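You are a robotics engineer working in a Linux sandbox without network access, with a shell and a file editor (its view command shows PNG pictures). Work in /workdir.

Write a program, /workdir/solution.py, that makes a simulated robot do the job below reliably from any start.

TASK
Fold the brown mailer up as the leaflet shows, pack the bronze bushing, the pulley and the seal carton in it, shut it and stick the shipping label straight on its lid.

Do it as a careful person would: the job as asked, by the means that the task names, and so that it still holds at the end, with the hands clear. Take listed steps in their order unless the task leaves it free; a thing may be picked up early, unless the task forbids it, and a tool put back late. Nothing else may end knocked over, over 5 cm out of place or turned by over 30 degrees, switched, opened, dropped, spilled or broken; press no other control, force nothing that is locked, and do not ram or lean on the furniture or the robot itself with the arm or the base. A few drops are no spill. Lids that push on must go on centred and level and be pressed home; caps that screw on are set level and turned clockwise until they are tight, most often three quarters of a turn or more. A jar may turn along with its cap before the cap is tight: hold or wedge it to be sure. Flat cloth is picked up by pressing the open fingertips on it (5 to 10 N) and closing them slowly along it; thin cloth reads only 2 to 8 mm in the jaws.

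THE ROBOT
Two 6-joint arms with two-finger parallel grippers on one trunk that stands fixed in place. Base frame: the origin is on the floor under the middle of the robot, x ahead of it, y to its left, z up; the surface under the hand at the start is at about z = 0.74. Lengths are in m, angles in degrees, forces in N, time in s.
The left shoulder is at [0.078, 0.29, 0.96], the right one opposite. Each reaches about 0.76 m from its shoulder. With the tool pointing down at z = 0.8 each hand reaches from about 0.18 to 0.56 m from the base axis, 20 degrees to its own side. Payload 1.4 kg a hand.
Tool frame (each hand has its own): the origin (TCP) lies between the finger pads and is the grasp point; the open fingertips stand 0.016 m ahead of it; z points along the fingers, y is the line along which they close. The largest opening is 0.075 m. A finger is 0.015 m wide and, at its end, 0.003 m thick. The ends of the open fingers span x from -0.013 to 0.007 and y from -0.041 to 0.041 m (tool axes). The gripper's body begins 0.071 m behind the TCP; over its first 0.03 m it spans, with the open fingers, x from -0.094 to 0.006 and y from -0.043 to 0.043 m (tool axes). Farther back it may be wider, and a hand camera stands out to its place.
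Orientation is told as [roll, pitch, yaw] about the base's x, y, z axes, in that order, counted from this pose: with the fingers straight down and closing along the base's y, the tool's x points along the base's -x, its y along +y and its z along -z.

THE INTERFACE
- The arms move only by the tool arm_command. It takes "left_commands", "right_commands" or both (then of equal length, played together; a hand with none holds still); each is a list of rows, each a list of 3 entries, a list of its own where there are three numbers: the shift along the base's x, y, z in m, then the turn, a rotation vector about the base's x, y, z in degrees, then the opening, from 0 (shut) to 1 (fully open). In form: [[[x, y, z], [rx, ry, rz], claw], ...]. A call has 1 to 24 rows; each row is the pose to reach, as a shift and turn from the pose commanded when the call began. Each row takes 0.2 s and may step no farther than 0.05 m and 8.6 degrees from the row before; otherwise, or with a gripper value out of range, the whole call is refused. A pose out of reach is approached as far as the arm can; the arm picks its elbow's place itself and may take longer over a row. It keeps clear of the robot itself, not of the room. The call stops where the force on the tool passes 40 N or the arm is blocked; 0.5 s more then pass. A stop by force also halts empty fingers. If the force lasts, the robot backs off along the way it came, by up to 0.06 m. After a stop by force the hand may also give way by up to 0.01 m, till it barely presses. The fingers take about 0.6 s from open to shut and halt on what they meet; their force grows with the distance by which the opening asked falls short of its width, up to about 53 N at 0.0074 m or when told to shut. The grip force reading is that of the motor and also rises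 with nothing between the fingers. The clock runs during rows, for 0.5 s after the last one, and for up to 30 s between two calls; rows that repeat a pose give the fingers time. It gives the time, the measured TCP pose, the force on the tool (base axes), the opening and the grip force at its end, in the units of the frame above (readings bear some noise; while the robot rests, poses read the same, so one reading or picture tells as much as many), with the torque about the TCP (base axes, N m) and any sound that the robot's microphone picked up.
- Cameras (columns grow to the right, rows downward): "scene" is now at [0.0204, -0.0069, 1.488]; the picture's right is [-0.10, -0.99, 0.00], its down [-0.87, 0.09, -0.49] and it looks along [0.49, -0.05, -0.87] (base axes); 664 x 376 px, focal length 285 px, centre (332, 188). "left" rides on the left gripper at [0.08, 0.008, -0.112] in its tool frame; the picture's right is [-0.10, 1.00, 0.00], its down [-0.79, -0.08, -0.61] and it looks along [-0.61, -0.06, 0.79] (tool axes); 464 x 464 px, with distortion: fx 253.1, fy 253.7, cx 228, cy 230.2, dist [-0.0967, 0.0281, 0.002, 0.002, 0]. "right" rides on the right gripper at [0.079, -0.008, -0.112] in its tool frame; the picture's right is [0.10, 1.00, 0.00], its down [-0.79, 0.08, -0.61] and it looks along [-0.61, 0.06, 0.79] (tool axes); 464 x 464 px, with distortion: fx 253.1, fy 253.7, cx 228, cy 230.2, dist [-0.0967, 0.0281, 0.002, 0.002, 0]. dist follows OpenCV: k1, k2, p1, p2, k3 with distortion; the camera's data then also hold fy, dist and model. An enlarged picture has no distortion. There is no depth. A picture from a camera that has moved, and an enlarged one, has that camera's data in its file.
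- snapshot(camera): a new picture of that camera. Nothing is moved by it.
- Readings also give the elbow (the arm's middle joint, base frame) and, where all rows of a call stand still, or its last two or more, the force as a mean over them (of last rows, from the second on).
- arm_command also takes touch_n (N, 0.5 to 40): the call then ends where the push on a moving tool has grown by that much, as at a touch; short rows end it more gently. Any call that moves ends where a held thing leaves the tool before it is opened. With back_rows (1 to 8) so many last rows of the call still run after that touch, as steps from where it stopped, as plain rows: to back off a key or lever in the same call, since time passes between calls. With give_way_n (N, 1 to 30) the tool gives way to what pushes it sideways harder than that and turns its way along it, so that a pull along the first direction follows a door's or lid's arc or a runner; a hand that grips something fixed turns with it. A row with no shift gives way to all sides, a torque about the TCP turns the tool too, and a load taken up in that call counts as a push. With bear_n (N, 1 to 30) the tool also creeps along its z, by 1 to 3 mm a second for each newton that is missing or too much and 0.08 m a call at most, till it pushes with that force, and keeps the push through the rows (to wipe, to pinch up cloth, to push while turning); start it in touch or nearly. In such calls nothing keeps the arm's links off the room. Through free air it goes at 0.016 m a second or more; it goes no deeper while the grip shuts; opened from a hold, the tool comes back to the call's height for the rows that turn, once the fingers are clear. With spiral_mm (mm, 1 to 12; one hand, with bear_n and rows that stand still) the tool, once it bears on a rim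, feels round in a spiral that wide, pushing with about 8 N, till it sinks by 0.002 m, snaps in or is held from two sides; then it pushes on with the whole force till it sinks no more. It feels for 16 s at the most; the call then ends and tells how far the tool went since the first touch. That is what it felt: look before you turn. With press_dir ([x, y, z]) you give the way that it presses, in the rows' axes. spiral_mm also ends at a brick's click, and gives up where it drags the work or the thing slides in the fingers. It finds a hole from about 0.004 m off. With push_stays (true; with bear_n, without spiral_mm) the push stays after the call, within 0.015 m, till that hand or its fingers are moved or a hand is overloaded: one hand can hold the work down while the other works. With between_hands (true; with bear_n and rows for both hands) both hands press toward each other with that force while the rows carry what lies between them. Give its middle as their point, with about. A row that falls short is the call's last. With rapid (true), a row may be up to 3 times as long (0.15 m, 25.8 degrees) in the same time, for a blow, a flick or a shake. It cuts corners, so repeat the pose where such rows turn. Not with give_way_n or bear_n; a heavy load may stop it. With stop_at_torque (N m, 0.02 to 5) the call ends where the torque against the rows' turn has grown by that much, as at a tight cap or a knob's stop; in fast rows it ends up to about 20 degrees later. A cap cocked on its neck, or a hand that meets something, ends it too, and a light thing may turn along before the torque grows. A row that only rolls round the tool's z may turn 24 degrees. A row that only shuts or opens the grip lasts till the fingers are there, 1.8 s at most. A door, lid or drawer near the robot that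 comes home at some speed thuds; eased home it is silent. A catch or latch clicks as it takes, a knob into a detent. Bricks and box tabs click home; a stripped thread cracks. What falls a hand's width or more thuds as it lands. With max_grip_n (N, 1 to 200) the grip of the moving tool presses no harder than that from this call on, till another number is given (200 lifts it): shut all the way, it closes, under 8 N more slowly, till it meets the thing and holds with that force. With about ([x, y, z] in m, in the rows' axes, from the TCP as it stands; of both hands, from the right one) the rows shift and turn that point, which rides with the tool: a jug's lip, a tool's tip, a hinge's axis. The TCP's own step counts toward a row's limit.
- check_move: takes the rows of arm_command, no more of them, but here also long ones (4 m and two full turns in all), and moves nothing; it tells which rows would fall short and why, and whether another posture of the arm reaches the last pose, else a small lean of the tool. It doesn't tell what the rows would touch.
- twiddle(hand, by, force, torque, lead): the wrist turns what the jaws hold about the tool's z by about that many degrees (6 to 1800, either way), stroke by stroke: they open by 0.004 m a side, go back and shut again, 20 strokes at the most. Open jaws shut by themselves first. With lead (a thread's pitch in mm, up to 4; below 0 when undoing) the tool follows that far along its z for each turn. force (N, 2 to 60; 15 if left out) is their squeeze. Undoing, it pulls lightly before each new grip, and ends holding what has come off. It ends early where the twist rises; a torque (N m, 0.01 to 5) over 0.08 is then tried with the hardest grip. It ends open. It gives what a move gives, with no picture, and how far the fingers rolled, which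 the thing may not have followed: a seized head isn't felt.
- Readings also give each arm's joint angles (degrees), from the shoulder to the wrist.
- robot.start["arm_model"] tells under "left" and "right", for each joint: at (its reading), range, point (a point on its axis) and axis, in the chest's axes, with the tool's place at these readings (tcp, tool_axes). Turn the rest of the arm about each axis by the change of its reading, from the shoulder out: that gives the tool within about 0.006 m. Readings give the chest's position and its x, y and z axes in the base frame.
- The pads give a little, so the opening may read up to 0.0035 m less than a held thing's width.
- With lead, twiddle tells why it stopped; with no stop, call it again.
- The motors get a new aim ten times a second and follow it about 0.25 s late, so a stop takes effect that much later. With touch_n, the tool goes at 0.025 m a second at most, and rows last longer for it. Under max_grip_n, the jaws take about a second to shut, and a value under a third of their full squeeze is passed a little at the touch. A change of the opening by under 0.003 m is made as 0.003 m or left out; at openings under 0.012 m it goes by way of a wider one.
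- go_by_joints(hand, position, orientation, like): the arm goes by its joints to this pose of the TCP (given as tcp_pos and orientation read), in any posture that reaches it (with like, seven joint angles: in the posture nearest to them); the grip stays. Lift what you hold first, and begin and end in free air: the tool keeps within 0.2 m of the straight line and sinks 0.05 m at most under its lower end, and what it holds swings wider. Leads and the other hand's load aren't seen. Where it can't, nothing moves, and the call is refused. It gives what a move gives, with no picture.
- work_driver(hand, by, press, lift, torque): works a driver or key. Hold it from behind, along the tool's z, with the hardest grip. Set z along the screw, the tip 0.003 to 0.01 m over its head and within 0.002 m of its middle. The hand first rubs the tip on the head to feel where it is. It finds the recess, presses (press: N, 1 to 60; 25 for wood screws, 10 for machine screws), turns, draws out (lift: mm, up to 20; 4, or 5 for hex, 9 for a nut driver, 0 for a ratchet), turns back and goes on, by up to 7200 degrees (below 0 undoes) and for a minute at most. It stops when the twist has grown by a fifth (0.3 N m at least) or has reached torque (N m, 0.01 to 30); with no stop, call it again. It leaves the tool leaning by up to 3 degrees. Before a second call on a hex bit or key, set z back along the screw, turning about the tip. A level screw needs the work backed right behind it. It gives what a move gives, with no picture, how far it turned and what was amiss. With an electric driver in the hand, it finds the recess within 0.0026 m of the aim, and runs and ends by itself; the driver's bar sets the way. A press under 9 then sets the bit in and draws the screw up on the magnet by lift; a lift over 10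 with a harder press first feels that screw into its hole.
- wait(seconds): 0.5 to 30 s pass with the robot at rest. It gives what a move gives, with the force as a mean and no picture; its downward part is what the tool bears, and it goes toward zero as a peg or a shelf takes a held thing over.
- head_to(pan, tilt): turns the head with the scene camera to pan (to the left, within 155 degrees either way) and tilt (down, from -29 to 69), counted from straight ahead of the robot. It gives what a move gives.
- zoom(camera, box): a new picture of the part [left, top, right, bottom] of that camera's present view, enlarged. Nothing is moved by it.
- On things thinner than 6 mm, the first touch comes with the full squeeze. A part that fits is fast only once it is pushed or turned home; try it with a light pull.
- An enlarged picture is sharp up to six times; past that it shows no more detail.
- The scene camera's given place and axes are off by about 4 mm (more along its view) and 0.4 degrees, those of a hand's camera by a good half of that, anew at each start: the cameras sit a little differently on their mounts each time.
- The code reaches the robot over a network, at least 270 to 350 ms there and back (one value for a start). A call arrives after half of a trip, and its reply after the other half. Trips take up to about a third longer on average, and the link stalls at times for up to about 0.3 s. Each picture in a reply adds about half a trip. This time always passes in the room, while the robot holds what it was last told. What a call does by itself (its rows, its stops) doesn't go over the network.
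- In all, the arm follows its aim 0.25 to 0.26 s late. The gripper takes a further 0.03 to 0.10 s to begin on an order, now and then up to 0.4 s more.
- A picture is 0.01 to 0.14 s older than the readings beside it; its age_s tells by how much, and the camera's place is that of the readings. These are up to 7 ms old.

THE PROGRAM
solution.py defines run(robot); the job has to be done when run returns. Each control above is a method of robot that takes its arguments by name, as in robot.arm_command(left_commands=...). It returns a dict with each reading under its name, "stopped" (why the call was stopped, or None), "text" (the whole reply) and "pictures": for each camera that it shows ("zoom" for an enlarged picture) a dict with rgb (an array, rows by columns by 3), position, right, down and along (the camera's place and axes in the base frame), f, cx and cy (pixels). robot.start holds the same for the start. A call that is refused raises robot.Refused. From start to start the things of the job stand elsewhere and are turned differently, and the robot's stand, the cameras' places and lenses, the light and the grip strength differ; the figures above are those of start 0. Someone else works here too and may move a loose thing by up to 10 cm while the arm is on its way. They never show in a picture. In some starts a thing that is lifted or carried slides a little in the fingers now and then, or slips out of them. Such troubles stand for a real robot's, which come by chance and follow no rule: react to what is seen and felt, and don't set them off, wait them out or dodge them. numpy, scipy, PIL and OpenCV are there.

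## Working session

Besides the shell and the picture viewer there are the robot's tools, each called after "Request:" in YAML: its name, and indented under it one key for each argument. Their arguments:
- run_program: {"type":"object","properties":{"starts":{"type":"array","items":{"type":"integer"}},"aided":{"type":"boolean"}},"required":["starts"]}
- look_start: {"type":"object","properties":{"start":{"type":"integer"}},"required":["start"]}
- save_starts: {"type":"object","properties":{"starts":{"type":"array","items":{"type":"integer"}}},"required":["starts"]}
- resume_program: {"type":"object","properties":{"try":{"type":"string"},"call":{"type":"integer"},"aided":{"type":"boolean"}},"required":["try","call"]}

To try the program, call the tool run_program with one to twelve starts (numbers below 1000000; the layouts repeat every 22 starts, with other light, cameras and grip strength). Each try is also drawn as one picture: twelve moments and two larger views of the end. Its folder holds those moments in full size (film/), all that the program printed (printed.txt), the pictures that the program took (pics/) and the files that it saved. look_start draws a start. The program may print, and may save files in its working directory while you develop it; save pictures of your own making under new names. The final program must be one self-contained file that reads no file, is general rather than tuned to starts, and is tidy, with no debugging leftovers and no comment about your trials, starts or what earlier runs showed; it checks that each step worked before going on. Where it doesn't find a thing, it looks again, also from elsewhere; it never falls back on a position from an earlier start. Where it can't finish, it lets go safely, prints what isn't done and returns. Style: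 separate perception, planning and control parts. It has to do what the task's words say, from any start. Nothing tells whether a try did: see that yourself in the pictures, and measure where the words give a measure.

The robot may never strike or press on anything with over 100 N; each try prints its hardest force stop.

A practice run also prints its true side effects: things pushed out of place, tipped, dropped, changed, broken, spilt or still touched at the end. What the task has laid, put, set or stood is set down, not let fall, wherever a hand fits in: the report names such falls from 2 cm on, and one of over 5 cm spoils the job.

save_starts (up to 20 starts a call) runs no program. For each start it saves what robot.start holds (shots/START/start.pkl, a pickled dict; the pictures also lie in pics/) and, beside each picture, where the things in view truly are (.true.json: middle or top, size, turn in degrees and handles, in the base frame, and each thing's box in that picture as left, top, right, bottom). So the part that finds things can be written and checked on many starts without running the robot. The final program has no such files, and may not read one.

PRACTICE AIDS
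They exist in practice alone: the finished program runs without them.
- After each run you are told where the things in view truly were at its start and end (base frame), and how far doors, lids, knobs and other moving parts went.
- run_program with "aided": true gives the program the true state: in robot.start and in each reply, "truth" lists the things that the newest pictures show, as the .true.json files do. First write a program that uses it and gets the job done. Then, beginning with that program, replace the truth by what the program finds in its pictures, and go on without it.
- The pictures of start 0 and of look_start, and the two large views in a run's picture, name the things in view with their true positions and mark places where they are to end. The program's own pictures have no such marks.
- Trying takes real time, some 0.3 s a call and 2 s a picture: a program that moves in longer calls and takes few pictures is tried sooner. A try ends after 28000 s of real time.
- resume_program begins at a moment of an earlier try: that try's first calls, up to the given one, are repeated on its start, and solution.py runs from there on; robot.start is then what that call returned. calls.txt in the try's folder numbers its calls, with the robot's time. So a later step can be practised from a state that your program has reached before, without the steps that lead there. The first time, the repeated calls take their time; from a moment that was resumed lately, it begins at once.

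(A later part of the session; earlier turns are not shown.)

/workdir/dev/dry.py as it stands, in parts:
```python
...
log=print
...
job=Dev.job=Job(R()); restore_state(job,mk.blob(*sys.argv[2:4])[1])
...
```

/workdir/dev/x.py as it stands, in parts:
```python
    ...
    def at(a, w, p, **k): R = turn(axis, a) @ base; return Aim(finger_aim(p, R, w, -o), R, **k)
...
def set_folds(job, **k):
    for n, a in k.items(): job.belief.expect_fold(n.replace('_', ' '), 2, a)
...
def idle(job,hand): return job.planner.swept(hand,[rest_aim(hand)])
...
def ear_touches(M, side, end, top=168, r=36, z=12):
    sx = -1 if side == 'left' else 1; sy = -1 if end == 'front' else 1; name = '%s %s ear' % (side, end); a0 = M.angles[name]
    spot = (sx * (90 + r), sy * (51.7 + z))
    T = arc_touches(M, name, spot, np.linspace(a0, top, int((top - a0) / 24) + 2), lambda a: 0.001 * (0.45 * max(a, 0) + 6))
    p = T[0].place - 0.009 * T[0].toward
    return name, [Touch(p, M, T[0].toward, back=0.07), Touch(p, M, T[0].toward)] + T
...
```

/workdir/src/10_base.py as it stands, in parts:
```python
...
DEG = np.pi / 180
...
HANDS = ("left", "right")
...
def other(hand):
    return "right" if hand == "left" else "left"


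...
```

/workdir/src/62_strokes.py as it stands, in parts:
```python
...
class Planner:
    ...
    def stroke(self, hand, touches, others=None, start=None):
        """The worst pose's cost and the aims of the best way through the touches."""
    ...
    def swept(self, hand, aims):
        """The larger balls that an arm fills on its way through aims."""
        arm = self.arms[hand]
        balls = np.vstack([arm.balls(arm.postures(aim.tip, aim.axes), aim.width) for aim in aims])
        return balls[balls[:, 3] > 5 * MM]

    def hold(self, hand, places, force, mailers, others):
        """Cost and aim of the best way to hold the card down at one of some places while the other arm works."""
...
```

```bash
cd /workdir && cat dev/x.py src/70_steps.py dev/e12.py dev/e18.py dev/e19.py
```

```text
def finger_aim(place, axes, width, side):
    "middle of the fingertips when the finger on the given side has its pad's tip at a place"
    return place - axes[:, 1] * np.sign(axes[:, 1] @ side) * width / 2
def reach_to(job, hand, tip, axes, width=0.0, up=0.08):
    job.rig.swing({hand: Aim(tip + up * UP, axes, width)})
def press(job, hand, tip, axes, force, up=0.08):
    rig = job.rig
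    reach_to(job, hand, tip, axes, None if False else 0.0, up); rig.move(hand, Aim(tip + 6 * MM * UP), hold=2); rig.settle(hand)
    rig.move(hand, Aim(tip), Aim(push=-force * UP), step=3 * MM, hold=1)
def let_go(job, hand, up=0.08, away=None):
    aim = job.rig.arms[hand].aim(); job.rig.move(hand, Aim(), Aim(aim.tip + (up * UP if away is None else away)))
def pinch_lift(job, hand, hinge, out, length, cam, tilt=42, pitch=0, grip=12, force=22, gap=7):
    rig, M = job.rig, job.mailer; o = M.way(*out, 0); axis = np.cross(o, UP); w0 = min(JAW_SPAN, (length + 2 * gap) * MM)
    place = M.at(*hinge, 2.8) - o * (w0 - length * MM) / 2
    base = leaning(M.way(*cam, 0), pitch, M.way(*cam, 0))
    def at(a, w, p, **k): R = turn(axis, a) @ base; return Aim(finger_aim(p, R, w, -o), R, **k)
    rig.swing({hand: at(-3, w0, place + 0.07 * UP, width=w0)})
    rig.move(hand, at(-3, w0, place + 0.006 * UP), hold=2); rig.settle(hand); show(hand, 'hover')
    down = -force * UP
    rig.move(hand, at(-3, w0, place), Aim(push=down), step=3 * MM, hold=1); show(hand, 'pressed')
    rig.move(hand, Aim(width=0.02, push=down), hold=6, max_grip_n=grip); w = rig.arms[hand].width; place = place + o * (w0 - w) / 2; show(hand, 'pinched')
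    rig.move(hand, *[at(a, w, place, push=down) for a in np.linspace(0, tilt, 8)], spin=4, hold=2); ang('lifted'); show(hand)
    peek(hinge[0], hinge[1], 20, 0.12)
    rig.move(hand, Aim(width=JAW_SPAN, push=down), hold=1, max_grip_n=200)
    rig.move(hand, at(tilt, w, place + 0.01 * UP), at(10, w, place + 0.07 * UP)); ang('rest')
def relook(job, shift=0.008, r=0.26, **folds):
    job.belief.expect_place(shift, 3)
    for k, (a, s) in folds.items(): job.belief.expect_fold(k.replace('_', ' '), s, a)
    return job.eyes.update([peek(0, 40, 30, r)], reaches=(12, 8, 5, 3, 2))
def true_place(job, off=(0.009, 0.001)):
    m = Dev.truth['brown mailer']; job.belief.mean[[0, 1, 5]] = m['centre'][0] + off[0], m['centre'][1] + off[1], m['yaw'] * DEG; return job.mailer
def now(name): return Dev.now.get(name, np.nan)
def true_things(job):
    b = []
    for n in ('bronze bushing', 'pulley', 'seal carton'):
        b.append(np.r_[Dev.truth[n]['centre'][:2], TABLE_Z, 0.03])
    f = Dev.truth['label feeder']; R = turn(UP, f['yaw'])
    for x in (-.04, 0, .04):
        for y in (-.07, -.04, 0, .04): b.append(np.r_[R @ [x, y, 0] + np.r_[f['centre'][:2], TABLE_Z + 0.052], 0.03])
    job.planner.things = np.array(b)
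def set_folds(job, **k):
    for n, a in k.items(): job.belief.expect_fold(n.replace('_', ' '), 2, a)
def true_folds(job):
    for n, a in Dev.now.items():
        if n in CREASES: job.belief.expect_fold(n, 1.0, a)
def tell(job, aims, tag=''):
    M = job.mailer
    for a in aims:
        w = -M.axes.T @ a.axes[:, 2]; c = M.axes.T @ a.axes[:, 0]
        log('     ', tag, (M.axes.T @ (a.tip - M.origin) * 1e3).round(), 'lean %.0f to %.0f' % (np.degrees(np.arccos(w[2])), np.degrees(np.arctan2(w[1], w[0]))), 'cam', c)
def wait(job, s):
    if 'DRY' not in globals(): job.rig.take(job.rig.robot.wait(seconds=s))
def arc_touches(M, crease, spot, angles, moment, also=lambda a: {}):
    P = PANELS[crease]; r = abs(np.cross(P.axis, np.r_[spot, 0] * MM - P.pivot)[2]); out = []
    for a in angles:
        m = M.folded({crease: a, **also(a)})
        out.append(Touch(m.on_panel(crease, *spot, -1.4), m, m.face(crease), moment(a) / r))
    return out
def touch_on(M, name, spot, folds, force=0):
    m = M.folded(folds); return Touch(m.on_panel(name, *spot, -1.4), m, m.face(name), force)
def home(job):
    for h in HANDS: job.travel(h, ready_aim(h))
def idle(job,hand): return job.planner.swept(hand,[rest_aim(hand)])
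def back_wall(job, hold_s=6, F=20):
    rig=job.rig; P=job.planner; M=job.mailer; X=-60; t0=M.angles['tuck flap']; soft={'left lid wing':25,'left back ear':25}
    T=[Touch(M.at(-90,262,6),M,back=0.05),Touch(M.at(-90,262,6),M),Touch(M.at(-64,260,6),M)]
    T+=[touch_on(M,'tuck flap',(X,252),{'back wall':a,'lid':.45*a,'tuck flap':t0+a,**soft},0.3) for a in (10,20,30)]
    T+=[touch_on(M,'lid',(X-10,165),{'back wall':42,'lid':12,**soft},0.7)]
    T+=arc_touches(M,'back wall',(-72,106),[55,70,90,110,130,140,150,158],lambda a:0.003*(0.45*a+3),lambda a:{'lid':min(0,90-a),'tuck flap':t0,**(soft if a<120 else {})})
    c,aims=P.stroke('left',T,idle(job,'right')); log('stroke',c); tell(job,aims[::4]+aims[-1:])
    c,hold=P.hold('right',[M.at(x,-24,2.8) for x in (-20,0,20)],F,[M,M.folded({'back wall':160,'lid':-58,'tuck flap':t0})],P.swept('left',aims[7:])); log('hold',c); tell(job,[hold]); why(job,'right',hold,[M],P.swept('left',aims))
    job.hold_down('right',hold,F)
    h='left'; job.travel(h,aims[0]); rig.approach(h,aims[1]); show(h); mark('ready1')
    rig.move(h,*aims[2:7],step=10*MM); ang(); off=lead(job,h,aims[7:12]); crease_wall(job,h,'back wall',aims[12:],T[12:],off,hold_s); peek(0,30,50,.18)
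    rig.move(h,*[a._replace(push=NO_PUSH) for a in aims[:6:-1]],step=15*MM); ang()
    set_folds(job,back_wall=90,lid=-30,left_back_ear=-44,right_back_ear=-44)
    a=rig.arms[h].aim(); rig.move(h,Aim(a.tip+M.way(-.07,0,0.01))); ang()
    job.let_go('right'); home(job); ang()
    relook(job,shift=.012,back_wall=(90,6),lid=(-30,8),left_back_ear=(-44,4),right_back_ear=(-44,4),tuck_flap=(20,5)); mark('back')
def front_wall(job, hold_s=5, X=10, F=22):
    rig=job.rig; P=job.planner; M=job.mailer; a0=M.angles['front wall']
    T=arc_touches(M,'front wall',(X,-103),[30,45,60,75,90,110,130,140,150,158],lambda a:0.003*(0.45*a+3),lambda a:{n:np.interp(a,[134,160],[0,-75]) for n in ('left front ear','right front ear')})
    T[:3]=[t._replace(mailer=M.folded({'front wall':a})) for t,a in zip(T,(50,62,72))]
    edge=51.7+63*cos(a0)
    T=[Touch(M.at(X,-edge-12,7),M,back=0.05),Touch(M.at(X,-edge-12,7),M),Touch(M.at(X,-edge+10,8),M.folded({'front wall':40}),M.way(0,1,0),0.5)]+T
    c,aims=P.stroke('right',T,idle(job,'left')); log('stroke',c)
    c,hold=P.hold('left',[M.at(x,y,2.8) for x in (-70,-58) for y in (24,31)],F,[t.mailer for t in T[6:]],P.swept('right',aims)); log('hold',c); tell(job,[hold])
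    c,aims=P.stroke('right',T,P.swept('left',[hold])); log('stroke',c); tell(job,aims[::3])
    why(job,'left',hold,[t.mailer for t in T],P.swept('right',aims)); job.hold_down('left',hold,F); ang('held')
    h='right'; job.travel(h,aims[0]); rig.approach(h,aims[1]); show(h); mark('ready2')
    rig.move(h,aims[2],step=8*MM,hold=2); ang(); show(h); rig.move(h,*aims[3:5],step=8*MM); ang(); show(h)
    off=lead(job,h,aims[5:10]); crease_wall(job,h,'front wall',aims[10:],T[10:],off,hold_s); peek(0,0,30,.15)
    rig.move(h,*[a._replace(push=NO_PUSH) for a in aims[:4:-1]],step=15*MM); a=rig.arms[h].aim(); rig.move(h,Aim(a.tip-0.06*a.axes[:,2])); ang()
    set_folds(job,front_wall=90,left_front_ear=-44,right_front_ear=-44); job.let_go('left'); home(job)
    ang(); relook(job,shift=.012,front_wall=(90,6),back_wall=(90,5),left_front_ear=(-44,4),right_front_ear=(-44,4)); mark('front')
def ear_touches(M, side, end, top=168, r=36, z=12):
    sx = -1 if side == 'left' else 1; sy = -1 if end == 'front' else 1; name = '%s %s ear' % (side, end); a0 = M.angles[name]
    spot = (sx * (90 + r), sy * (51.7 + z))
    T = arc_touches(M, name, spot, np.linspace(a0, top, int((top - a0) / 24) + 2), lambda a: 0.001 * (0.45 * max(a, 0) + 6))
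    p = T[0].place - 0.009 * T[0].toward
    return name, [Touch(p, M, T[0].toward, back=0.07), Touch(p, M, T[0].toward)] + T
def why(job, hand, aim, mailers, others=None):
    "what limits a pose"
    arm=job.rig.arms[hand]; q=arm.postures(aim.tip,aim.axes); B=arm.balls(q,aim.width or 0.0); n=len(hand_balls(0)); far=B[B[:,3]>2.5*MM]
    d={}
    for name in NAMES:
        v=min((m.distance(far[:n,:3],[name])-far[:n,3]).min() for m in mailers)
        if v<0.008: d[SHORT(name)]=round(v*1e3)
    o=job.rig.arms[other(hand)].balls() if others is None else others
    log('      why',d,'margin %.0f'%arm.chain.margin(q),'body %.0f'%(room_to_body(B[:n+5]).min()*1e3),'arm %.0f'%(gap_between(B,o)*1e3),'table %.0f'%((far[:,2]-far[:,3]).min()*1e3-740),(q/DEG).round())
def limited(v, size): return v * min(1, size / max(np.linalg.norm(v), 1e-9))
def lead(job, hand, aims, offset=NO_PUSH, step=10*MM, limit=0.02, gain=0.7):
    for aim in aims:
        job.rig.move(hand, aim._replace(tip=aim.tip + offset), step=step, hold=1)
        miss = aim.tip - job.rig.arms[hand].pose()[0]; offset = limited(offset + gain * miss, limit)
        ang('miss %s' % (job.mailer.axes.T @ miss * 1e3).round())
    return offset
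def fold_reached(job, hand, crease):
    "the angle at which the fingertips hold a panel, and how far from the crease they touch it"
    m = job.mailer.folded({crease: 0}); P = PANELS[crease]; R, s = m.frames[crease]
    tip, axes = job.rig.arms[hand].pose(); v = (tip - s) @ R - P.pivot
    out = np.cross(UP, P.axis); a = np.degrees(np.arctan2(v[2], v @ out)) % 360; r = np.hypot(v[2], v @ out)
    return round(a + np.degrees(0.007 / r)), round(r*1e3)
def crease_wall(job, hand, crease, aims, T, offset, hold_s):
    rig = job.rig
    for a, t, f in zip(aims, T, (12, 18, 20)):
        offset = offset - t.toward * (offset @ t.toward)
        rig.move(hand, a._replace(tip=a.tip + offset, push=f * t.toward), step=8*MM, hold=2); ang((f, fold_reached(job, hand, crease)))
    for f in (24, 28, 32):
        wait(job, 2); ang((f, fold_reached(job, hand, crease))); show(hand)
        if fold_reached(job, hand, crease)[0] > 158: break
        rig.move(hand, Aim(push=f * t.toward), hold=1)
    wait(job, hold_s); ang((f, fold_reached(job, hand, crease)))


# ======================================================================================
# The job, step by step
# ======================================================================================


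class Job:
    def __init__(self, robot):
        self.belief = Belief()
        self.rig = Rig(robot, self.belief)
        self.eyes = Eyes(self.rig, self.belief)
        self.planner = Planner(self.rig.arms)

    @property
    def mailer(self):
        return self.belief.mailer()

    def get_bearings(self):
        self.rig.swing({hand: rest_aim(hand) for hand in HANDS})
        _, centre, _ = search_flat_blank(self.belief, self.eyes.survey())
        if not self.eyes.find_flat_blank(np.r_[centre, TABLE_Z]):
            raise Failure("the flat mailer was not found")
        for hand in HANDS:
            self.rig.swing({hand: ready_aim(hand)})
            for aim in calibration_aims(self.rig.arms[hand], self.rig.arms[other(hand)], self.mailer, 6):
                self.rig.swing({hand: aim}, hold=3)
                self.eyes.calibrate_with(hand)
            self.rig.swing({hand: ready_aim(hand)})
            self.rig.swing({hand: rest_aim(hand)})

    def press_down(self, aims, force):
        rig = self.rig
        rig.swing({hand: aim._replace(tip=aim.tip + 0.08 * UP) for hand, aim in aims.items()})
        rig.move_together({hand: [Aim(aim.tip + 0.008 * UP)] for hand, aim in aims.items()}, hold=1)
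        rig.move_together({hand: [Aim(aim.tip), Aim(push=-force * UP)] for hand, aim in aims.items()}, step=5 * MM, hold=1)

    def lift_off(self, *hands):
        arms = [self.rig.arms[hand] for hand in hands]
        self.rig.move_together({
            arm.hand: [Aim(arm.pose()[0], push=arm.row.push * UP), Aim(), Aim(arm.pose()[0] + 0.08 * UP)] for arm in arms
        })

    def place_blank(self, middle, yaw, force=8.0):
        """Drag the flat blank with two fingertips till its middle lies at a place and it has a yaw."""

        def error():
            return np.r_[middle - self.mailer.at(*TURNING_POINT)[:2], 0], wrap(yaw - self.mailer.yaw)

        def arrived():
            return np.linalg.norm(error()[0]) < 0.012 and abs(error()[1]) < 4

        for _ in range(7):
            if arrived():
                return
            shift, swing = error()
            aims = drag_grips(self.mailer.on_panel("bottom", *TURNING_POINT[:2], 1.4), shift, np.clip(1.5 * swing, -65, 65))
            self.press_down(aims, force)
            turned = 0.0
            for _ in range(3):
                shift, swing = error()
                swing = np.clip(swing, -70 - turned, 70 - turned)
                paths = drag_paths(aims, shift, swing, force)
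                self.rig.move_together(paths, step=30 * MM, spin=8, hold=1)
                aims, turned = {hand: path[-1] for hand, path in paths.items()}, turned + swing
                self.eyes.find_flat_blank(np.r_[middle, TABLE_Z])
                if arrived() or abs(turned) > 65:
                    break
            self.lift_off(*HANDS)
            self.rig.swing({hand: ready_aim(hand) for hand in HANDS})
            self.eyes.find_flat_blank(np.r_[middle, TABLE_Z])
        raise Failure("the flat mailer could not be brought into place")

    def travel(self, hand, aim):
        cost, route = self.planner.route(hand, aim, self.mailer)
        log('    route', hand, len(route), round(cost, 1))
        for point in route:
            self.rig.swing({hand: point})

    def hold_down(self, hand, aim, force):
        back = -aim.axes[:, 2]
        self.travel(hand, aim._replace(tip=aim.tip + 0.05 * back + 0.02 * UP))
        self.rig.move(hand, Aim(aim.tip + 7 * MM * UP), hold=1)
        self.rig.move(hand, Aim(aim.tip), Aim(push=-force * UP), step=4 * MM, hold=1)

    def let_go(self, hand):
        aim = self.rig.arms[hand].aim()
        self.rig.move(hand, Aim(), Aim(aim.tip + 8 * MM * UP), Aim(aim.tip - 0.06 * aim.axes[:, 2] + 0.02 * UP))
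def exp(job):
    rig=job.rig; P=job.planner; set_folds(job,front_wall=96,left_front_ear=-45,right_front_ear=-45,tuck_flap=21); M=job.mailer; h='right'
    name,T=ear_touches(M.folded({'front wall':92}),'left','front',top=165)
    c,aims=P.stroke(h,T,P.swept('left',[rest_aim('left')])); log('stroke',c); tell(job,aims[1::2]+aims[-1:])
    c,hold=P.hold('left',[M.at(x,y,2.8) for x in (-60,0) for y in (80,130)],[M],P.swept(h,aims)); log('hold',c); tell(job,[hold])
    job.hold_down('left',hold,15)
    job.travel(h,aims[0]); rig.move(h,aims[1],hold=2); rig.settle(h); show(h)
    rig.move(h,*aims[2:7],step=8*MM,hold=1); ang(); show(h); peek(-80,-40,30,.1)
    for f,t in ((2.3,0),(4,0),(4,10),(4,20),(8,20)):
        rig.move(h,*aims[7:],Aim(push=f*T[-1].toward),step=8*MM,hold=2); ang((f,t)); show(h)
        if t: wait(job,t); ang()
        if f==4 and t==0: peek(-80,-40,30,.1)
        rig.move(h,*[a._replace(push=NO_PUSH) for a in aims[:5:-1]],step=12*MM,hold=1); ang('rest'); mark()
    a=rig.arms[h].aim(); rig.move(h,Aim(a.tip-0.07*a.axes[:,2])); true_folds(job); job.let_go('left'); home(job); peek(-80,-40,30,.1); ang()
def exp(job):
    rig=job.rig; true_things(job)
    if 'DRY' in globals(): job.belief.mean[[0,1,5]]=.39,.05,-60*DEG; rig.swing({h:ready_aim(h) for h in HANDS})
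    else: job.place_blank(np.array([.39,.05])+.035*np.array([sin(60),cos(60)]),-60); ang(); mark('placed')
    pinch_lift(job,'left',(-30,214.2),(0,1),57.6,(-1,0),pitch=25,tilt=52); set_folds(job,tuck_flap=23); home(job); relook(job,tuck_flap=(23,5))
    pinch_lift(job,'left',(-40,-51.7),(0,-1),62.9,(-1,0),pitch=15); set_folds(job,front_wall=17); home(job); relook(job,front_wall=(17,5)); mark('pinched')
    back_wall(job)
    front_wall(job)
def exp(job):
    front_wall(job)
```

```bash
cd /workdir && cat dev/wrap.py dev/mk.py dev/dry.py dev/fake.py dev/out.sh src/60_plans.py src/55_eyes.py; ls runs | tail -5; ls runs/047_start5 runs/047_start5/pics
```

```text
# ---------------------------------------------------------------- development wrapper
import pickle, time, traceback, inspect
np.set_printoptions(suppress=True, precision=1, linewidth=220)
_log = open('log.txt', 'w')
def log(*a): print(*a, file=_log, flush=True)
SHORT = lambda k: ''.join(w[0] for w in k.replace('brown mailer ', '').replace('lid wing','Wing').replace('wall top','Top').replace('outer wall','Outer').replace('inner wall','Inner').split())
class Dev:
    n = 0; truth = {}; now = {}; marks = {}; views = []; job = None; last = None; npic = 0
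class Proxy:
    def __init__(s, robot): s._r = robot; s.start = robot.start; s.note(robot.start)
    def note(s, r):
        Dev.last = r
        for t in r.get('truth') or []: Dev.truth[t['name']] = t
        Dev.now = {t['name'].replace('brown mailer ', ''): t['now'] for t in r.get('truth') or [] if 'now' in t}
    def __getattr__(s, name):
        def call(**kw):
            r = getattr(s._r, name)(**kw); Dev.n += 1; s.note(r)
            ex = {k: v for k, v in r.items() if not k.startswith(('left_', 'right_', 'chest', 'head', 'truth', 'pict', 'text', 'time', 'left joints', 'right joints')) and v is not None and v != ''}
            if ex: log('   #%d EXTRA' % Dev.n, ex)
            return r
        return call
def viewdata(v, rgb=True): return (v.name, {k: x for k, x in v.picture.items() if rgb or k != 'rgb'}, v.joints, v.widths)
def snapshot_state(job):
    ov = job.eyes.overview
    return pickle.dumps(dict(n=Dev.n, truth=Dev.truth, belief=job.belief.__dict__, rows={h: tuple(a.row) for h, a in job.rig.arms.items()},
        reads={h: (a.joints, a.width) for h, a in job.rig.arms.items()}, overview=ov and viewdata(ov, False),
        job={k: v for k, v in job.__dict__.items() if k not in ('belief', 'rig', 'eyes', 'planner')}, things=job.planner.things))
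def restore_state(job, blob):
    d = pickle.loads(blob); Dev.n = d['n']; Dev.truth = {**d['truth'], **Dev.truth}; job.belief.__dict__.update(d['belief']); job.__dict__.update(d['job']); job.planner.things = d.get('things', job.planner.things)
    for h, a in job.rig.arms.items(): a.row = Row(*d['rows'][h]); a.joints, a.width = d['reads'][h]
    if d['overview']:
        n, p, j, w = d['overview']; job.eyes.overview = View(n, dict(p, rgb=np.zeros((376, 664, 3), np.uint8)), j, w)
def mark(name=None):
    Dev.marks[str(Dev.n)] = snapshot_state(Dev.job)
    if name: Dev.marks[name] = Dev.marks[str(Dev.n)]; log('MARK', name, Dev.n)
_play, _view, _update = Rig.play, Rig.view, Eyes.update
def play(s, rows, hold=0, **o):
    try: return _play(s, rows, hold, **o)
    finally:
        mark()
        if getattr(Dev, 'trace', False): ang(); [show(h) for h in rows]
def view(s, name, box=None):
    v = _view(s, name, box); Dev.views.append(dict(view=viewdata(v), n=Dev.n, prior=pickle.dumps(Dev.job.belief.__dict__), truth=Dev.last.get('truth'))); Dev.npic += 1; return v
def update(s, views, *a, **k):
    r = _update(s, views, *a, **k); M = s.belief.mailer()
    Dev.views[-1]['post'] = pickle.dumps(s.belief.__dict__)
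    log('  #%d pic%d %s fit %.2f' % (Dev.n, Dev.npic - 1, views[0].name, r), M.origin[:2] * 1e3, '%.1f' % M.yaw, {SHORT(k): round(v) for k, v in M.angles.items() if abs(v) > 1}); return r
Rig.play, Rig.view, Eyes.update = play, view, update
def show(h, tag=''):
    a = Dev.job.rig.arms[h]; M = Dev.job.mailer; p = a.pose()[0]
    log('    ', tag, h[0], 'tip', M.axes.T @ (p - M.origin) * 1e3, 'lag', M.axes.T @ (a.aim().tip - p) * 1e3, 'F', M.axes.T @ a.force, 'w %.1f' % (a.width * 1e3))
def ang(tag=''):
    m = Dev.truth.get('brown mailer')
    if m: log('  #%d' % Dev.n, tag, m['centre'], m['yaw'], m['tilt'], {SHORT(k): round(v) for k, v in sorted(Dev.now.items()) if abs(v) > 1})
def peek(x=0, y=20, z=40, r=0.2): return Dev.job.eyes.close_view(Dev.job.mailer.at(x, y, z), r)
def run(robot):
    if 'left_tcp_pos' not in robot.start: robot.start.update({k: v for k, v in pickle.load(open('/workdir/shots/0/start.pkl', 'rb')).items() if k != 'truth'})
    job = Dev.job = Job(Proxy(robot)); t = time.time()
    if 'RESUME' in globals(): restore_state(job, RESUME)
    try: exp(job)
    except Exception:
        log(traceback.format_exc()[-900:]); ang('failed'); peek()
    finally:
        pickle.dump(Dev.views, open('views.pkl', 'wb')); pickle.dump(Dev.marks, open('marks.pkl', 'wb')); log('calls', Dev.n, 'real %.0f s' % (time.time() - t))
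"python3 dev/mk.py exp.py [RUN MARK]: builds solution.py for an experiment"
import sys,glob,pickle
def source(exp): return ''.join(open(f).read() for f in sorted(glob.glob('/workdir/src/*.py')))+open('/workdir/dev/wrap.py').read()+open('/workdir/dev/x.py').read()+open(exp).read()
def blob(run,mark):
    d=(glob.glob('/workdir/runs/%s_*'%run)+glob.glob('/workdir/runs/%s'%run))[0]; return d,pickle.load(open(d+'/marks.pkl','rb'))[mark]
if __name__=='__main__':
    s=source(sys.argv[1])
    if len(sys.argv)>2:
        d,b=blob(*sys.argv[2:4]); s+='\nRESUME='+repr(b)+'\n'; print(d.split('/')[-1],'call',pickle.loads(b)['n'])
    compile(s,'solution.py','exec'); open('/workdir/solution.py','w').write(s)
"python3 dev/dry.py exp.py RUN MARK : reach/clearance check with an ideal robot"
import sys,os; sys.path.insert(0,'/workdir/dev'); import mk,pickle,numpy as np
sys.argv[1]=os.path.abspath(sys.argv[1]); os.chdir('/workdir/tmp')
src=mk.source(sys.argv[1]); exec(compile(src,'solution.py','exec'))
log=print
st=pickle.load(open('/workdir/shots/5/start.pkl','rb'))
class R:
    start=st
job=Dev.job=Job(R()); restore_state(job,mk.blob(*sys.argv[2:4])[1])
def play(s,rows,hold=0,**o):
    n=max(map(len,rows.values())); gap=1; mar=99; low=9
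    for k in range(n):
        for h,r in rows.items(): a=s.arms[h]; a.row=r[min(k,len(r)-1)]; a.joints=a.row.wanted; a.width=a.row.width; mar=min(mar,a.chain.margin(a.joints))
        B={h:a.chain.balls(a.joints+a.errors(a.joints,NO_PUSH),a.width)+np.r_[a.belief.mean[BASE_SHIFT[h]],0] for h,a in s.arms.items()}
        gap=min(gap,gap_between(*B.values())); low=min([low]+[(B[h][66:,2]-B[h][66:,3]).min()-TABLE_Z for h in rows])
    Dev.n+=1
    if gap<0.04 or mar<6 or low<0.015: print('   !',Dev.n,list(rows),n,'rows gap %.0f margin %.0f low %.0f'%(gap*1e3,mar,low*1e3),[a.joints/DEG for h,a in s.arms.items() if h in rows])
    return {}
Rig.play=play; Rig.settle=lambda *a,**k:None; Rig.turn_head=lambda *a:None
peek=ang=show=mark=lambda *a,**k:None
for n in ('update','close_view','survey','find_flat_blank'): setattr(Eyes,n,lambda *a,**k:1)
Rig.view=lambda *a,**k:None
DRY=True
exp(job); print('ok',Dev.n)
"offline robot: exec after off.py"
class FakeRobot:
    def __init__(s,st=5): s.start=pickle.load(open('/workdir/shots/%d/start.pkl'%st,'rb'))
def fake_job(st=5,place=None):
    job=Job(FakeRobot(st))
    if place is not None: job.belief.mean[[0,1,5]]=place[0],place[1],place[2]*DEG
    return job
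def put(arm,aim):
    q=arm.joints_for(aim.tip,aim.axes); arm.joints=q; arm.width=aim.width or 0; arm.row=Row(q,q,arm.width,NO_PUSH,np.zeros(6))
#!/bin/bash
d=$(ls -d /workdir/runs/* | sort -t/ -k4 -n | tail -1); sed 's/  */ /g' $d/log.txt | cut -c1-${W:-260}; [ -n "$1" ] && python3 /workdir/dev/mont.py "$@"; date


# ======================================================================================
# Planning
# ======================================================================================


def rest_aim(hand, width=0.0):
    """Out of the scene camera's way."""
    side = CHAINS[hand].side
    return Aim(np.array([0.26, 0.50 * side, 0.96]), turn(UP, 20 * side) @ DOWN, width)


def ready_aim(hand, width=0.0):
    return Aim(np.array([0.30, 0.32 * CHAINS[hand].side, 0.95]), DOWN, width)


def leaning(toward, lean, camera_side):
    """Axes of a tool whose wrist leans from the vertical toward a level direction."""
    level = unit([toward[0], toward[1], 0])
    return turn(np.cross(UP, level), lean) @ tool_axes(-UP, unit([camera_side[0], camera_side[1], 0]))


def free_sweep(arm, start, end, other_balls):
    """Whether an arm keeps off the other one and off whatever may stand on the table between two postures."""
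    for joints in np.linspace(start, end, 8):
        balls = arm.chain.balls(joints, 0.0)
        floor = TABLE_Z + np.where(balls[:, 1] < -0.04, 0.11, 0.05)
        if (balls[:, 2] - balls[:, 3] < floor).any() or balls[:, 0].max() > 0.64 or gap_between(balls, other_balls) < 0.05:
            return False
    return True


def calibration_aims(arm, other_arm, mailer, count):
    """Poses from which a hand's camera sees the flat blank, with the joints set as differently as may be."""
    random, options = np.random.default_rng(0), []
    other_balls = other_arm.chain.balls(other_arm.joints, other_arm.width)
    for _ in range(400):
        axes = leaning(random.normal(size=2), random.uniform(0, 55), random.normal(size=2))
        gaze = axes @ [-0.61, 0, 0.79]
        tip = mailer.at(0, 25, 0) - random.uniform(0.22, 0.36) * gaze + axes @ (FINGERTIP - HAND_CAMERA)
        joints = arm.joints_for(tip, axes) if gaze[2] < -0.6 and tip[2] > TABLE_Z + 0.06 else None
        if joints is not None and arm.chain.margin(joints) > 8 and free_sweep(arm, arm.joints, joints, other_balls):
            options.append((joints, Aim(tip, axes)))
    visited, aims = [arm.joints], []
    while options and len(aims) < count:
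        novelty = [min(np.linalg.norm((joints - seen) * [1, 1, 1, 1, 1.5, 0.5]) for seen in visited) for joints, _ in options]
        joints, aim = options.pop(int(np.argmax(novelty)))
        if free_sweep(arm, visited[-1], joints, other_balls):
            visited.append(joints)
            aims.append(aim)
    return aims


TURNING_POINT = np.array([0.0, 35.0, 0.0])  # the middle of the flat blank's outline, in mm


def drag_paths(aims, shift, swing, force):
    """Aims with which two fingertips pressed on the card turn it about their middle and shift it."""
    middle = np.mean([aim.tip for aim in aims.values()], axis=0)
    shares = np.linspace(0, 1, max(3, int(abs(swing) / 10) + 2))
    paths = {}
    for hand, aim in aims.items():
        tips = np.array([middle + share * shift + turn(UP, share * swing) @ (aim.tip - middle) for share in shares])
        drags = np.gradient(tips, axis=0)
        drags = 0.55 * force * drags / np.maximum(np.linalg.norm(drags, axis=1), 2 * MM)[:, None]
        paths[hand] = [
            Aim(tip, turn(UP, share * swing) @ aim.axes, 0.0, drag - force * UP)
            for share, tip, drag in zip(shares, tips, drags)
        ]
    return paths


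def drag_grips(pivot, shift, swing):
    """Where and how the two fingertips are set on the flat blank for a drag."""
    across = turn(UP, -swing / 2) @ [0, 0.1, 0]
    aims = {"left": Aim(pivot + across, DOWN), "right": Aim(pivot - across, DOWN)}
    for hand, path in drag_paths(aims, shift, swing, 0.0).items():
        to_base = CHAINS[hand].base - np.array([aim.tip for aim in path])
        lean = np.interp(np.linalg.norm(to_base, axis=1).max(), [0.40, 0.62], [12, 42])
        aims[hand] = Aim(aims[hand].tip, turn(UP, -swing / 2) @ leaning(to_base.mean(0), lean, to_base.mean(0)), 0.0)
    return aims


# ======================================================================================
# Perception in action: taking the pictures that the estimate needs
# ======================================================================================


class Eyes:
    def __init__(self, rig, belief):
        self.rig, self.belief = rig, belief
        self.overview = None

    def survey(self, pan=0.0, tilt=56.0):
        self.rig.turn_head(pan, tilt)
        self.overview = self.rig.view("scene")
        return self.overview

    def close_view(self, place, radius):
        """An enlarged picture of the scene round a place."""
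        camera = self.belief.camera(self.overview)[0]
        size = np.array([camera.width, camera.height])
        half = min(camera.picture["f"] * radius / np.linalg.norm(place - camera.position), camera.height / 2)
        middle = np.clip(camera.project(place), half, size - half)
        return self.rig.view("scene", np.r_[middle - half, middle + half])

    def update(self, views, start=None, reaches=(8, 5, 3, 2)):
        """Take views into the estimate if the mailer's edges fit them. Returns the share that fitted."""
        mean, cov, matches = fit_edges(self.belief, views, start, reaches)
        if match_share(matches) > 0.6:
            self.belief.mean, self.belief.cov = mean, cov
        return match_share(matches)

    def find_flat_blank(self, near):
        view = self.close_view(near, 0.27)
        _, centre, yaw = search_flat_blank(self.belief, view)
        self.belief.expect_place(0.02, 5, centre, yaw)
        return self.update([view]) > 0.6

    def calibrate_with(self, hand):
        view = self.rig.view(hand)
        return self.update([view], align_hand_view(self.belief, view), (5, 3, 2)) > 0.6
043_start5
044_start5
045_start5
046_start5
047_start5
runs/047_start5:
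calls.txt
film
film.png
log.txt
marks.pkl
pics
printed.txt
solution.py
views.pkl

runs/047_start5/pics:
141_zoom.json
141_zoom.png
167_zoom.json
167_zoom.png
175_zoom.json
175_zoom.png
```

```bash
cd /workdir && cat src/20_arm.py | sed -n 1,155p
```

```text
# ======================================================================================
# The arms: kinematics, errors of the readings, room taken up
# ======================================================================================

FINGERTIP = np.array([0.0, 0.0, 0.016])
JAW_SPAN = 0.075
HAND_CAMERA = np.array([0.08, 0.0, -0.112])
DOWN = np.diag([-1.0, 1.0, -1.0])
SERVO_STIFFNESS = np.array([80.0, 80.0, 80.0, 10.0, 10.0, 10.0])  # N m per radian
JOINT_FRICTION = np.array([0.12, 0.15, 0.2, 0.5, 0.45, 0.55]) * DEG  # lag of a moving joint
LOAD_FRICTION = np.array([0, 0.105, 0.1, 0.5, 0.9, 0]) * DEG  # more lag for each N m that it bears
WRIST_DELAY = np.array([0, 0, 0, 0.6, 0.6, 0.6])  # rows by which a joint trails the shoulder

UPPER_ARM, FOREARM, FOREARM_BEND, WRIST_LINK = 0.264, np.hypot(0.245, 0.06), np.arctan2(0.06, 0.245), 0.074
WRIST_CENTRE = np.array([-0.044, 0.0, -0.1824])  # from the fingertips, along the tool's axes


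def fill_finger():
    """Balls (x, y, z, radius in mm, from the fingertip) that fill one finger."""
    balls = []
    for depth, radius in ((1.5, 1.5), (5, 2.2), (10, 3), (17, 4), (26, 5.3), (37, 7.3), (51, 9.8), (68, 12.5)):
        back = np.interp(depth, [0, 9, 16, 36, 54, 64, 68], [-4, -10, -19, -37, -55, -75, -95])
        balls += [(x, radius, -depth, radius) for x in np.linspace(7 - radius, back + radius, 4 if depth < 60 else 5)]
    return np.array(balls)


FINGER_BALLS = MM * fill_finger()
BODY_BALLS = MM * np.array(
    [(x, y, -94, 14) for x in range(-83, 0, 19) for y in (-33, -11, 11, 33)]
    + [(-44, 0, z, 31) for z in (-116, -141, -166, -191)]
    + [(x, 0, -136, 10) for x in (0, 20, 40, 58)]
    + [(80, 0, -134, 20)]
)


def hand_balls(width):
    finger = FINGER_BALLS + [0, width / 2, 0, 0]
    return np.vstack([finger, finger * [1, -1, 1, 1], BODY_BALLS])


def carried(balls, tips, axes):
    """Balls of the tool's frame at one pose or at many."""
    centres = balls[:, :3] @ np.swapaxes(axes, -1, -2) + tips[..., None, :]
    return np.concatenate([centres, np.broadcast_to(balls[:, 3:], centres.shape[:-1] + (1,))], -1)


class Chain:
    """The six joints of one arm."""

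    def __init__(self, hand):
        self.side = 1 if hand == "left" else -1
        y, mirror = 0.3 * self.side, -self.side
        self.base = np.array([0.06, y, TABLE_Z])
        self.zero = np.radians([0, 0, 90, 90, 90, 0])
        self.limits = np.radians([[-148, 173], [-88, 118], [20, 175], [-88, 88], [2, 178], [-118, 118]])
        self.points = np.array(
            [[0.06, y, 0.919], [0.08, y, 0.96], [0.08, y, 1.224], [0.325, y, 1.284], [0.3645, y, 1.21], [0.325, y, 1.1747]]
        )
        self.axes = np.array([[0, 0, mirror], [0, 1, 0], [0, 1, 0], [0, 1, 0], [-mirror, 0, 0], [0, 0, -mirror]], float)
        self.tcp = np.array([0.281, y, 1.0436])

    def forward(self, joints):
        """TCP, tool axes, and a point and the direction of each joint's axis."""
        rotation, shift, points, axes = np.eye(3), np.zeros(3), [], []
        for point, axis, angle in zip(self.points, self.axes, joints - self.zero):
            points.append(rotation @ point + shift)
            axes.append(rotation @ axis)
            step = exp_rot(axis * angle)
            rotation, shift = rotation @ step, rotation @ (point - step @ point) + shift
        return rotation @ self.tcp + shift, rotation @ DOWN, np.array(points), np.array(axes)

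    def tip(self, joints):
        tcp, rotation = self.forward(joints)[:2]
        return tcp + rotation @ FINGERTIP, rotation

    def solve(self, tips, axes):
        """Joint angles that put the fingertips' middle at one pose or at many; NaN where it is too far."""
        wrist = tips + axes @ WRIST_CENTRE - self.base
        heading = np.arctan2(wrist[..., 1], wrist[..., 0])
        rotation = axes @ DOWN
        c, s = np.cos(heading)[..., None], np.sin(heading)[..., None]
        ahead, left = c * rotation[..., 0, :] + s * rotation[..., 1, :], c * rotation[..., 1, :] - s * rotation[..., 0, :]
        pitch = np.arctan2(ahead[..., 2], rotation[..., 2, 2])
        out = np.hypot(wrist[..., 0], wrist[..., 1]) - 0.02 + WRIST_LINK * np.sin(pitch)
        up = wrist[..., 2] + TABLE_Z - 0.96 + WRIST_LINK * np.cos(pitch)
        cosine = (out ** 2 + up ** 2 - UPPER_ARM ** 2 - FOREARM ** 2) / (2 * UPPER_ARM * FOREARM)
        bend = np.arccos(np.where(np.abs(cosine) < 1, cosine, np.nan))
        shoulder = np.arctan2(out, up) - np.arctan2(FOREARM * np.sin(bend), UPPER_ARM + FOREARM * np.cos(bend))
        elbow = bend + FOREARM_BEND
        return np.stack([
            -self.side * heading, shoulder, elbow, pitch - shoulder - elbow + np.pi,
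            np.pi / 2 - self.side * np.arcsin(np.clip(left[..., 2], -1, 1)), self.side * np.arctan2(left[..., 0], left[..., 1]),
        ], -1)

    def margin(self, joints):
        """Degrees left to the nearest joint limit."""
        return np.nan_to_num(np.minimum(joints - self.limits[:, 0], self.limits[:, 1] - joints).min(-1) / DEG, nan=-90)

    def weight_torques(self, joints):
        tcp, rotation, points, axes = self.forward(joints)
        centres = [points[1:3].mean(0), points[2:4].mean(0), points[4], points[5], tcp - rotation @ [0.04, 0, 0.09]]
        masses = np.array([1.3, 1.0, 0.45, 0.35, 0.7])
        torques = np.zeros(6)
        for j in range(1, 6):
            lever = masses[j - 1:] @ (np.array(centres[j - 1:]) - points[j])
            torques[j] = 9.81 * (axes[j][1] * lever[0] - axes[j][0] * lever[1])
        return torques

    def tip_slopes(self, joints):
        """The fingertips' shift for each joint's turn, one row a joint."""
        tcp, rotation, points, axes = self.forward(joints)
        return np.cross(axes, tcp + rotation @ FINGERTIP - points)

    def push_torques(self, joints, force):
        return self.tip_slopes(joints) @ force

    def friction(self, joints):
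        return JOINT_FRICTION + LOAD_FRICTION * np.abs(self.weight_torques(joints))

    def link_balls(self, joints):
        """Balls (x, y, z, radius) that fill the links, for one posture or for many."""
        heading = -self.side * joints[..., :1]

        def along(angle):
            return np.concatenate([np.sin(angle) * np.cos(heading), np.sin(angle) * np.sin(heading), np.cos(angle)], -1)

        pitch = joints[..., 1:4].sum(-1, keepdims=True) - np.pi
        shoulder = self.base + 0.22 * UP + 0.02 * along(0 * pitch + np.pi / 2)
        elbow = shoulder + UPPER_ARM * along(joints[..., 1:2])
        wrist = elbow + FOREARM * along(joints[..., 1:2] + joints[..., 2:3] - FOREARM_BEND)
        centre = wrist - WRIST_LINK * along(pitch)
        motor = centre + 0.04 * along(pitch + np.pi / 2)
        links = ((motor, centre, 0.04, 2), (wrist, motor, 0.042, 3), (elbow, wrist, 0.045, 7), (shoulder, elbow, 0.045, 5))
        return np.concatenate([
            np.concatenate([np.linspace(a, b, count, axis=-2), np.full(a.shape[:-1] + (count, 1), radius)], -1)
            for a, b, radius, count in links
        ], -2)

    def balls(self, joints, width):
        """Balls that fill the whole arm: the fingers first, then the hand and the links."""
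        return np.vstack([carried(hand_balls(width), *self.tip(joints)), self.link_balls(joints)])


CHAINS = {hand: Chain(hand) for hand in HANDS}


def gaps(balls, others):
    """How far each ball is from the nearest of some others."""
    flat = balls.reshape(-1, 4)
    return ((cdist(flat[:, :3], others[:, :3]) - others[:, 3]).min(1) - flat[:, 3]).reshape(balls.shape[:-1])


def gap_between(balls, others):
    return gaps(balls, others).min()
```

View /workdir/runs/047_start5/pics/175_zoom.png

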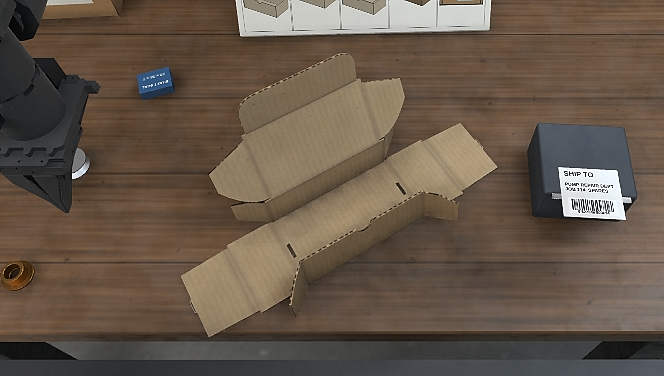

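```bash
cd /workdir && ls tmp | head -50; ls start0 start0/pics; cat dev/mont.py dev/off.py
```

```text
a.png
cal_007.pkl
cal_008.pkl
cal_022_start13.pkl
cal_022_start13.txt
cal_022_start14.pkl
cal_022_start14.txt
cal_022_start8.pkl
cal_022_start8.txt
cal_x.pkl
col.py
fr.py
fr2.py
g.py
log.txt
m0.png
m12.png
m18.png
m6.png
r.py
rect.png
t.py
t1.py
t2.py
t3.py
start0:
pics

start0/pics:
000_left.json
000_left.png
000_right.json
000_right.png
000_scene.json
000_scene.png
import sys,pickle,cv2,numpy as np,glob
def lastrun(): return sorted(glob.glob('/workdir/runs/*'),key=lambda s:int(s.split('/')[-1].split('_')[0]))[-1]
def mont(ims,cols=2,w=664,out='/workdir/tmp/a.png'):
    ims=[cv2.resize(i,(w,int(i.shape[0]*w/i.shape[1])),interpolation=cv2.INTER_AREA) if i.shape[1]>w else i for i in ims]
    rows=[]
    for k in range(0,len(ims),cols):
        r=ims[k:k+cols]; H=max(i.shape[0] for i in r)
        r=np.hstack([np.pad(i,((0,H-i.shape[0]),(0,0),(0,0))) for i in r]); rows.append(r)
    W=max(r.shape[1] for r in rows)
    cv2.imwrite(out,np.vstack([np.pad(r,((0,0),(0,W-r.shape[1]),(0,0))) for r in rows]))
if __name__=='__main__':
    a=sys.argv[1:]; cols=int(a[0]); w=int(a[1]); run=lastrun()
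    if len(a)>3: run=glob.glob('/workdir/runs/%s_*'%a[3])[0]
    fs=sorted(f for f in glob.glob(run+'/pics/*.png') if not f.split('/')[-1].startswith('000'))
    idx=eval('list(np.r_[%s])'%a[2]) if len(a)>2 and a[2]!='all' else range(len(fs))
    ims=[]
    for i in idx:
        if i>=len(fs): continue
        im=cv2.imread(fs[i]); cv2.putText(im,str(i),(5,30),0,1,(0,255,255),2); ims.append(im)
    print(run,len(fs)); mont(ims,cols,w)
"offline helpers"
import sys,os,glob,pickle,time
sys.path.insert(0,'/workdir/dev'); import mont
for f in sorted(glob.glob('/workdir/src/*.py')): exec(compile(open(f).read(),f,'exec'))
np.set_printoptions(suppress=True,precision=2,linewidth=200)
def oldview(r):
    name={'zoom':'scene','hzleft':'left','hzright':'right'}.get(r['cam'],r['cam']); R=r['read']
    return View(name,r['pic'],{h:np.array(R[h+'_joint angles'])[[0,1,3,4,5,6]]*DEG for h in HANDS},{h:R[h+'_gripper_width'] for h in HANDS})
def draw(b,v,state=None,im=None,col=(0,255,0),k=1):
    im=cv2.resize(v.picture['rgb'][:,:,::-1],None,fx=k,fy=k,interpolation=cv2.INTER_CUBIC) if im is None else im
    o=Outline(b.mailer(state),b.camera(v,state)[0],b.robot_balls(v,state))
    for u in o.pixels: cv2.circle(im,tuple(np.round(((u+.5)*k-.5)*16).astype(int).tolist()),16,col,-1,cv2.LINE_AA,4)
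    return im
```

```bash
cd /workdir && cat > dev/e20.py <<'E'
def exp(job):
    import time
    rig=job.rig; P=job.planner
    set_folds(job,front_wall=92,back_wall=91)
    P.things=np.array([[0,0,0,0.]])
    for pose in ((.383,.047,-58),(.39,.03,-75),(.39,.02,-90),(.43,.02,-90)):
        job.belief.mean[[0,1,5]]=pose[0],pose[1],pose[2]*DEG; M=job.mailer; log(pose)
        for side in HANDS:
            for end in ('front','back'):
                name,T=ear_touches(M,side,end,top=165)
                for h in HANDS:
                    t=time.time(); c,aims=P.stroke(h,T,idle(job,other(h)))
                    sx=1 if side=='left' else -1
                    c2=P.hold(other(h),[M.at(sx*x,y,2.8) for x in (60,) for y in (-15,15)],15,[M],P.swept(h,aims))[0] if c<30 else -1
                    log('  ',name,h,'%.1f %.1f'%(c,c2),'%.1fs'%(time.time()-t))
E
time python3 dev/dry.py dev/e20.py 047 front
```

```text
(0.383, 0.047, -58)
   left front ear left 1.3 0.3 3.0s
   left front ear right 10.4 450.2 2.1s
   left back ear left 2.2 0.2 2.6s
   left back ear right 8.6 78.6 1.9s
   right front ear left 17.1 478.4 1.8s
   right front ear right 1.3 0.2 2.6s
   right back ear left 14.6 133.1 1.8s
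   right back ear right 8.0 0.1 2.6s
(0.39, 0.03, -75)
   left front ear left 2.8 0.1 2.6s
   left front ear right 12.4 568.6 2.0s
   left back ear left 3.0 0.4 2.5s
   left back ear right 9.3 221.3 1.8s
   right front ear left 11.0 675.9 2.0s
   right front ear right 2.6 0.1 2.8s
   right back ear left 13.7 493.4 1.9s
   right back ear right 6.6 0.1 2.5s
(0.39, 0.02, -90)
   left front ear left 2.0 0.1 2.6s
   left front ear right 21.8 737.9 1.9s
   left back ear left 5.2 0.1 2.6s
   left back ear right 13.5 360.6 1.7s
   right front ear left 11.7 647.8 1.9s
   right front ear right 0.9 0.1 2.8s
   right back ear left 13.4 450.9 1.6s
   right back ear right 5.9 0.8 3.0s
(0.43, 0.02, -90)
   left front ear left 2.0 0.1 2.4s
   left front ear right 17.7 862.0 1.7s
   left back ear left 5.2 0.2 2.2s
   left back ear right 13.5 382.7 1.4s
   right front ear left 15.6 739.4 1.8s
   right front ear right 0.9 0.1 2.6s
   right back ear left 14.7 560.0 1.7s
   right back ear right 6.3 0.2 2.6s
ok 137
real	1m11.397s
user	1m26.416s
sys	0m13.903s
```

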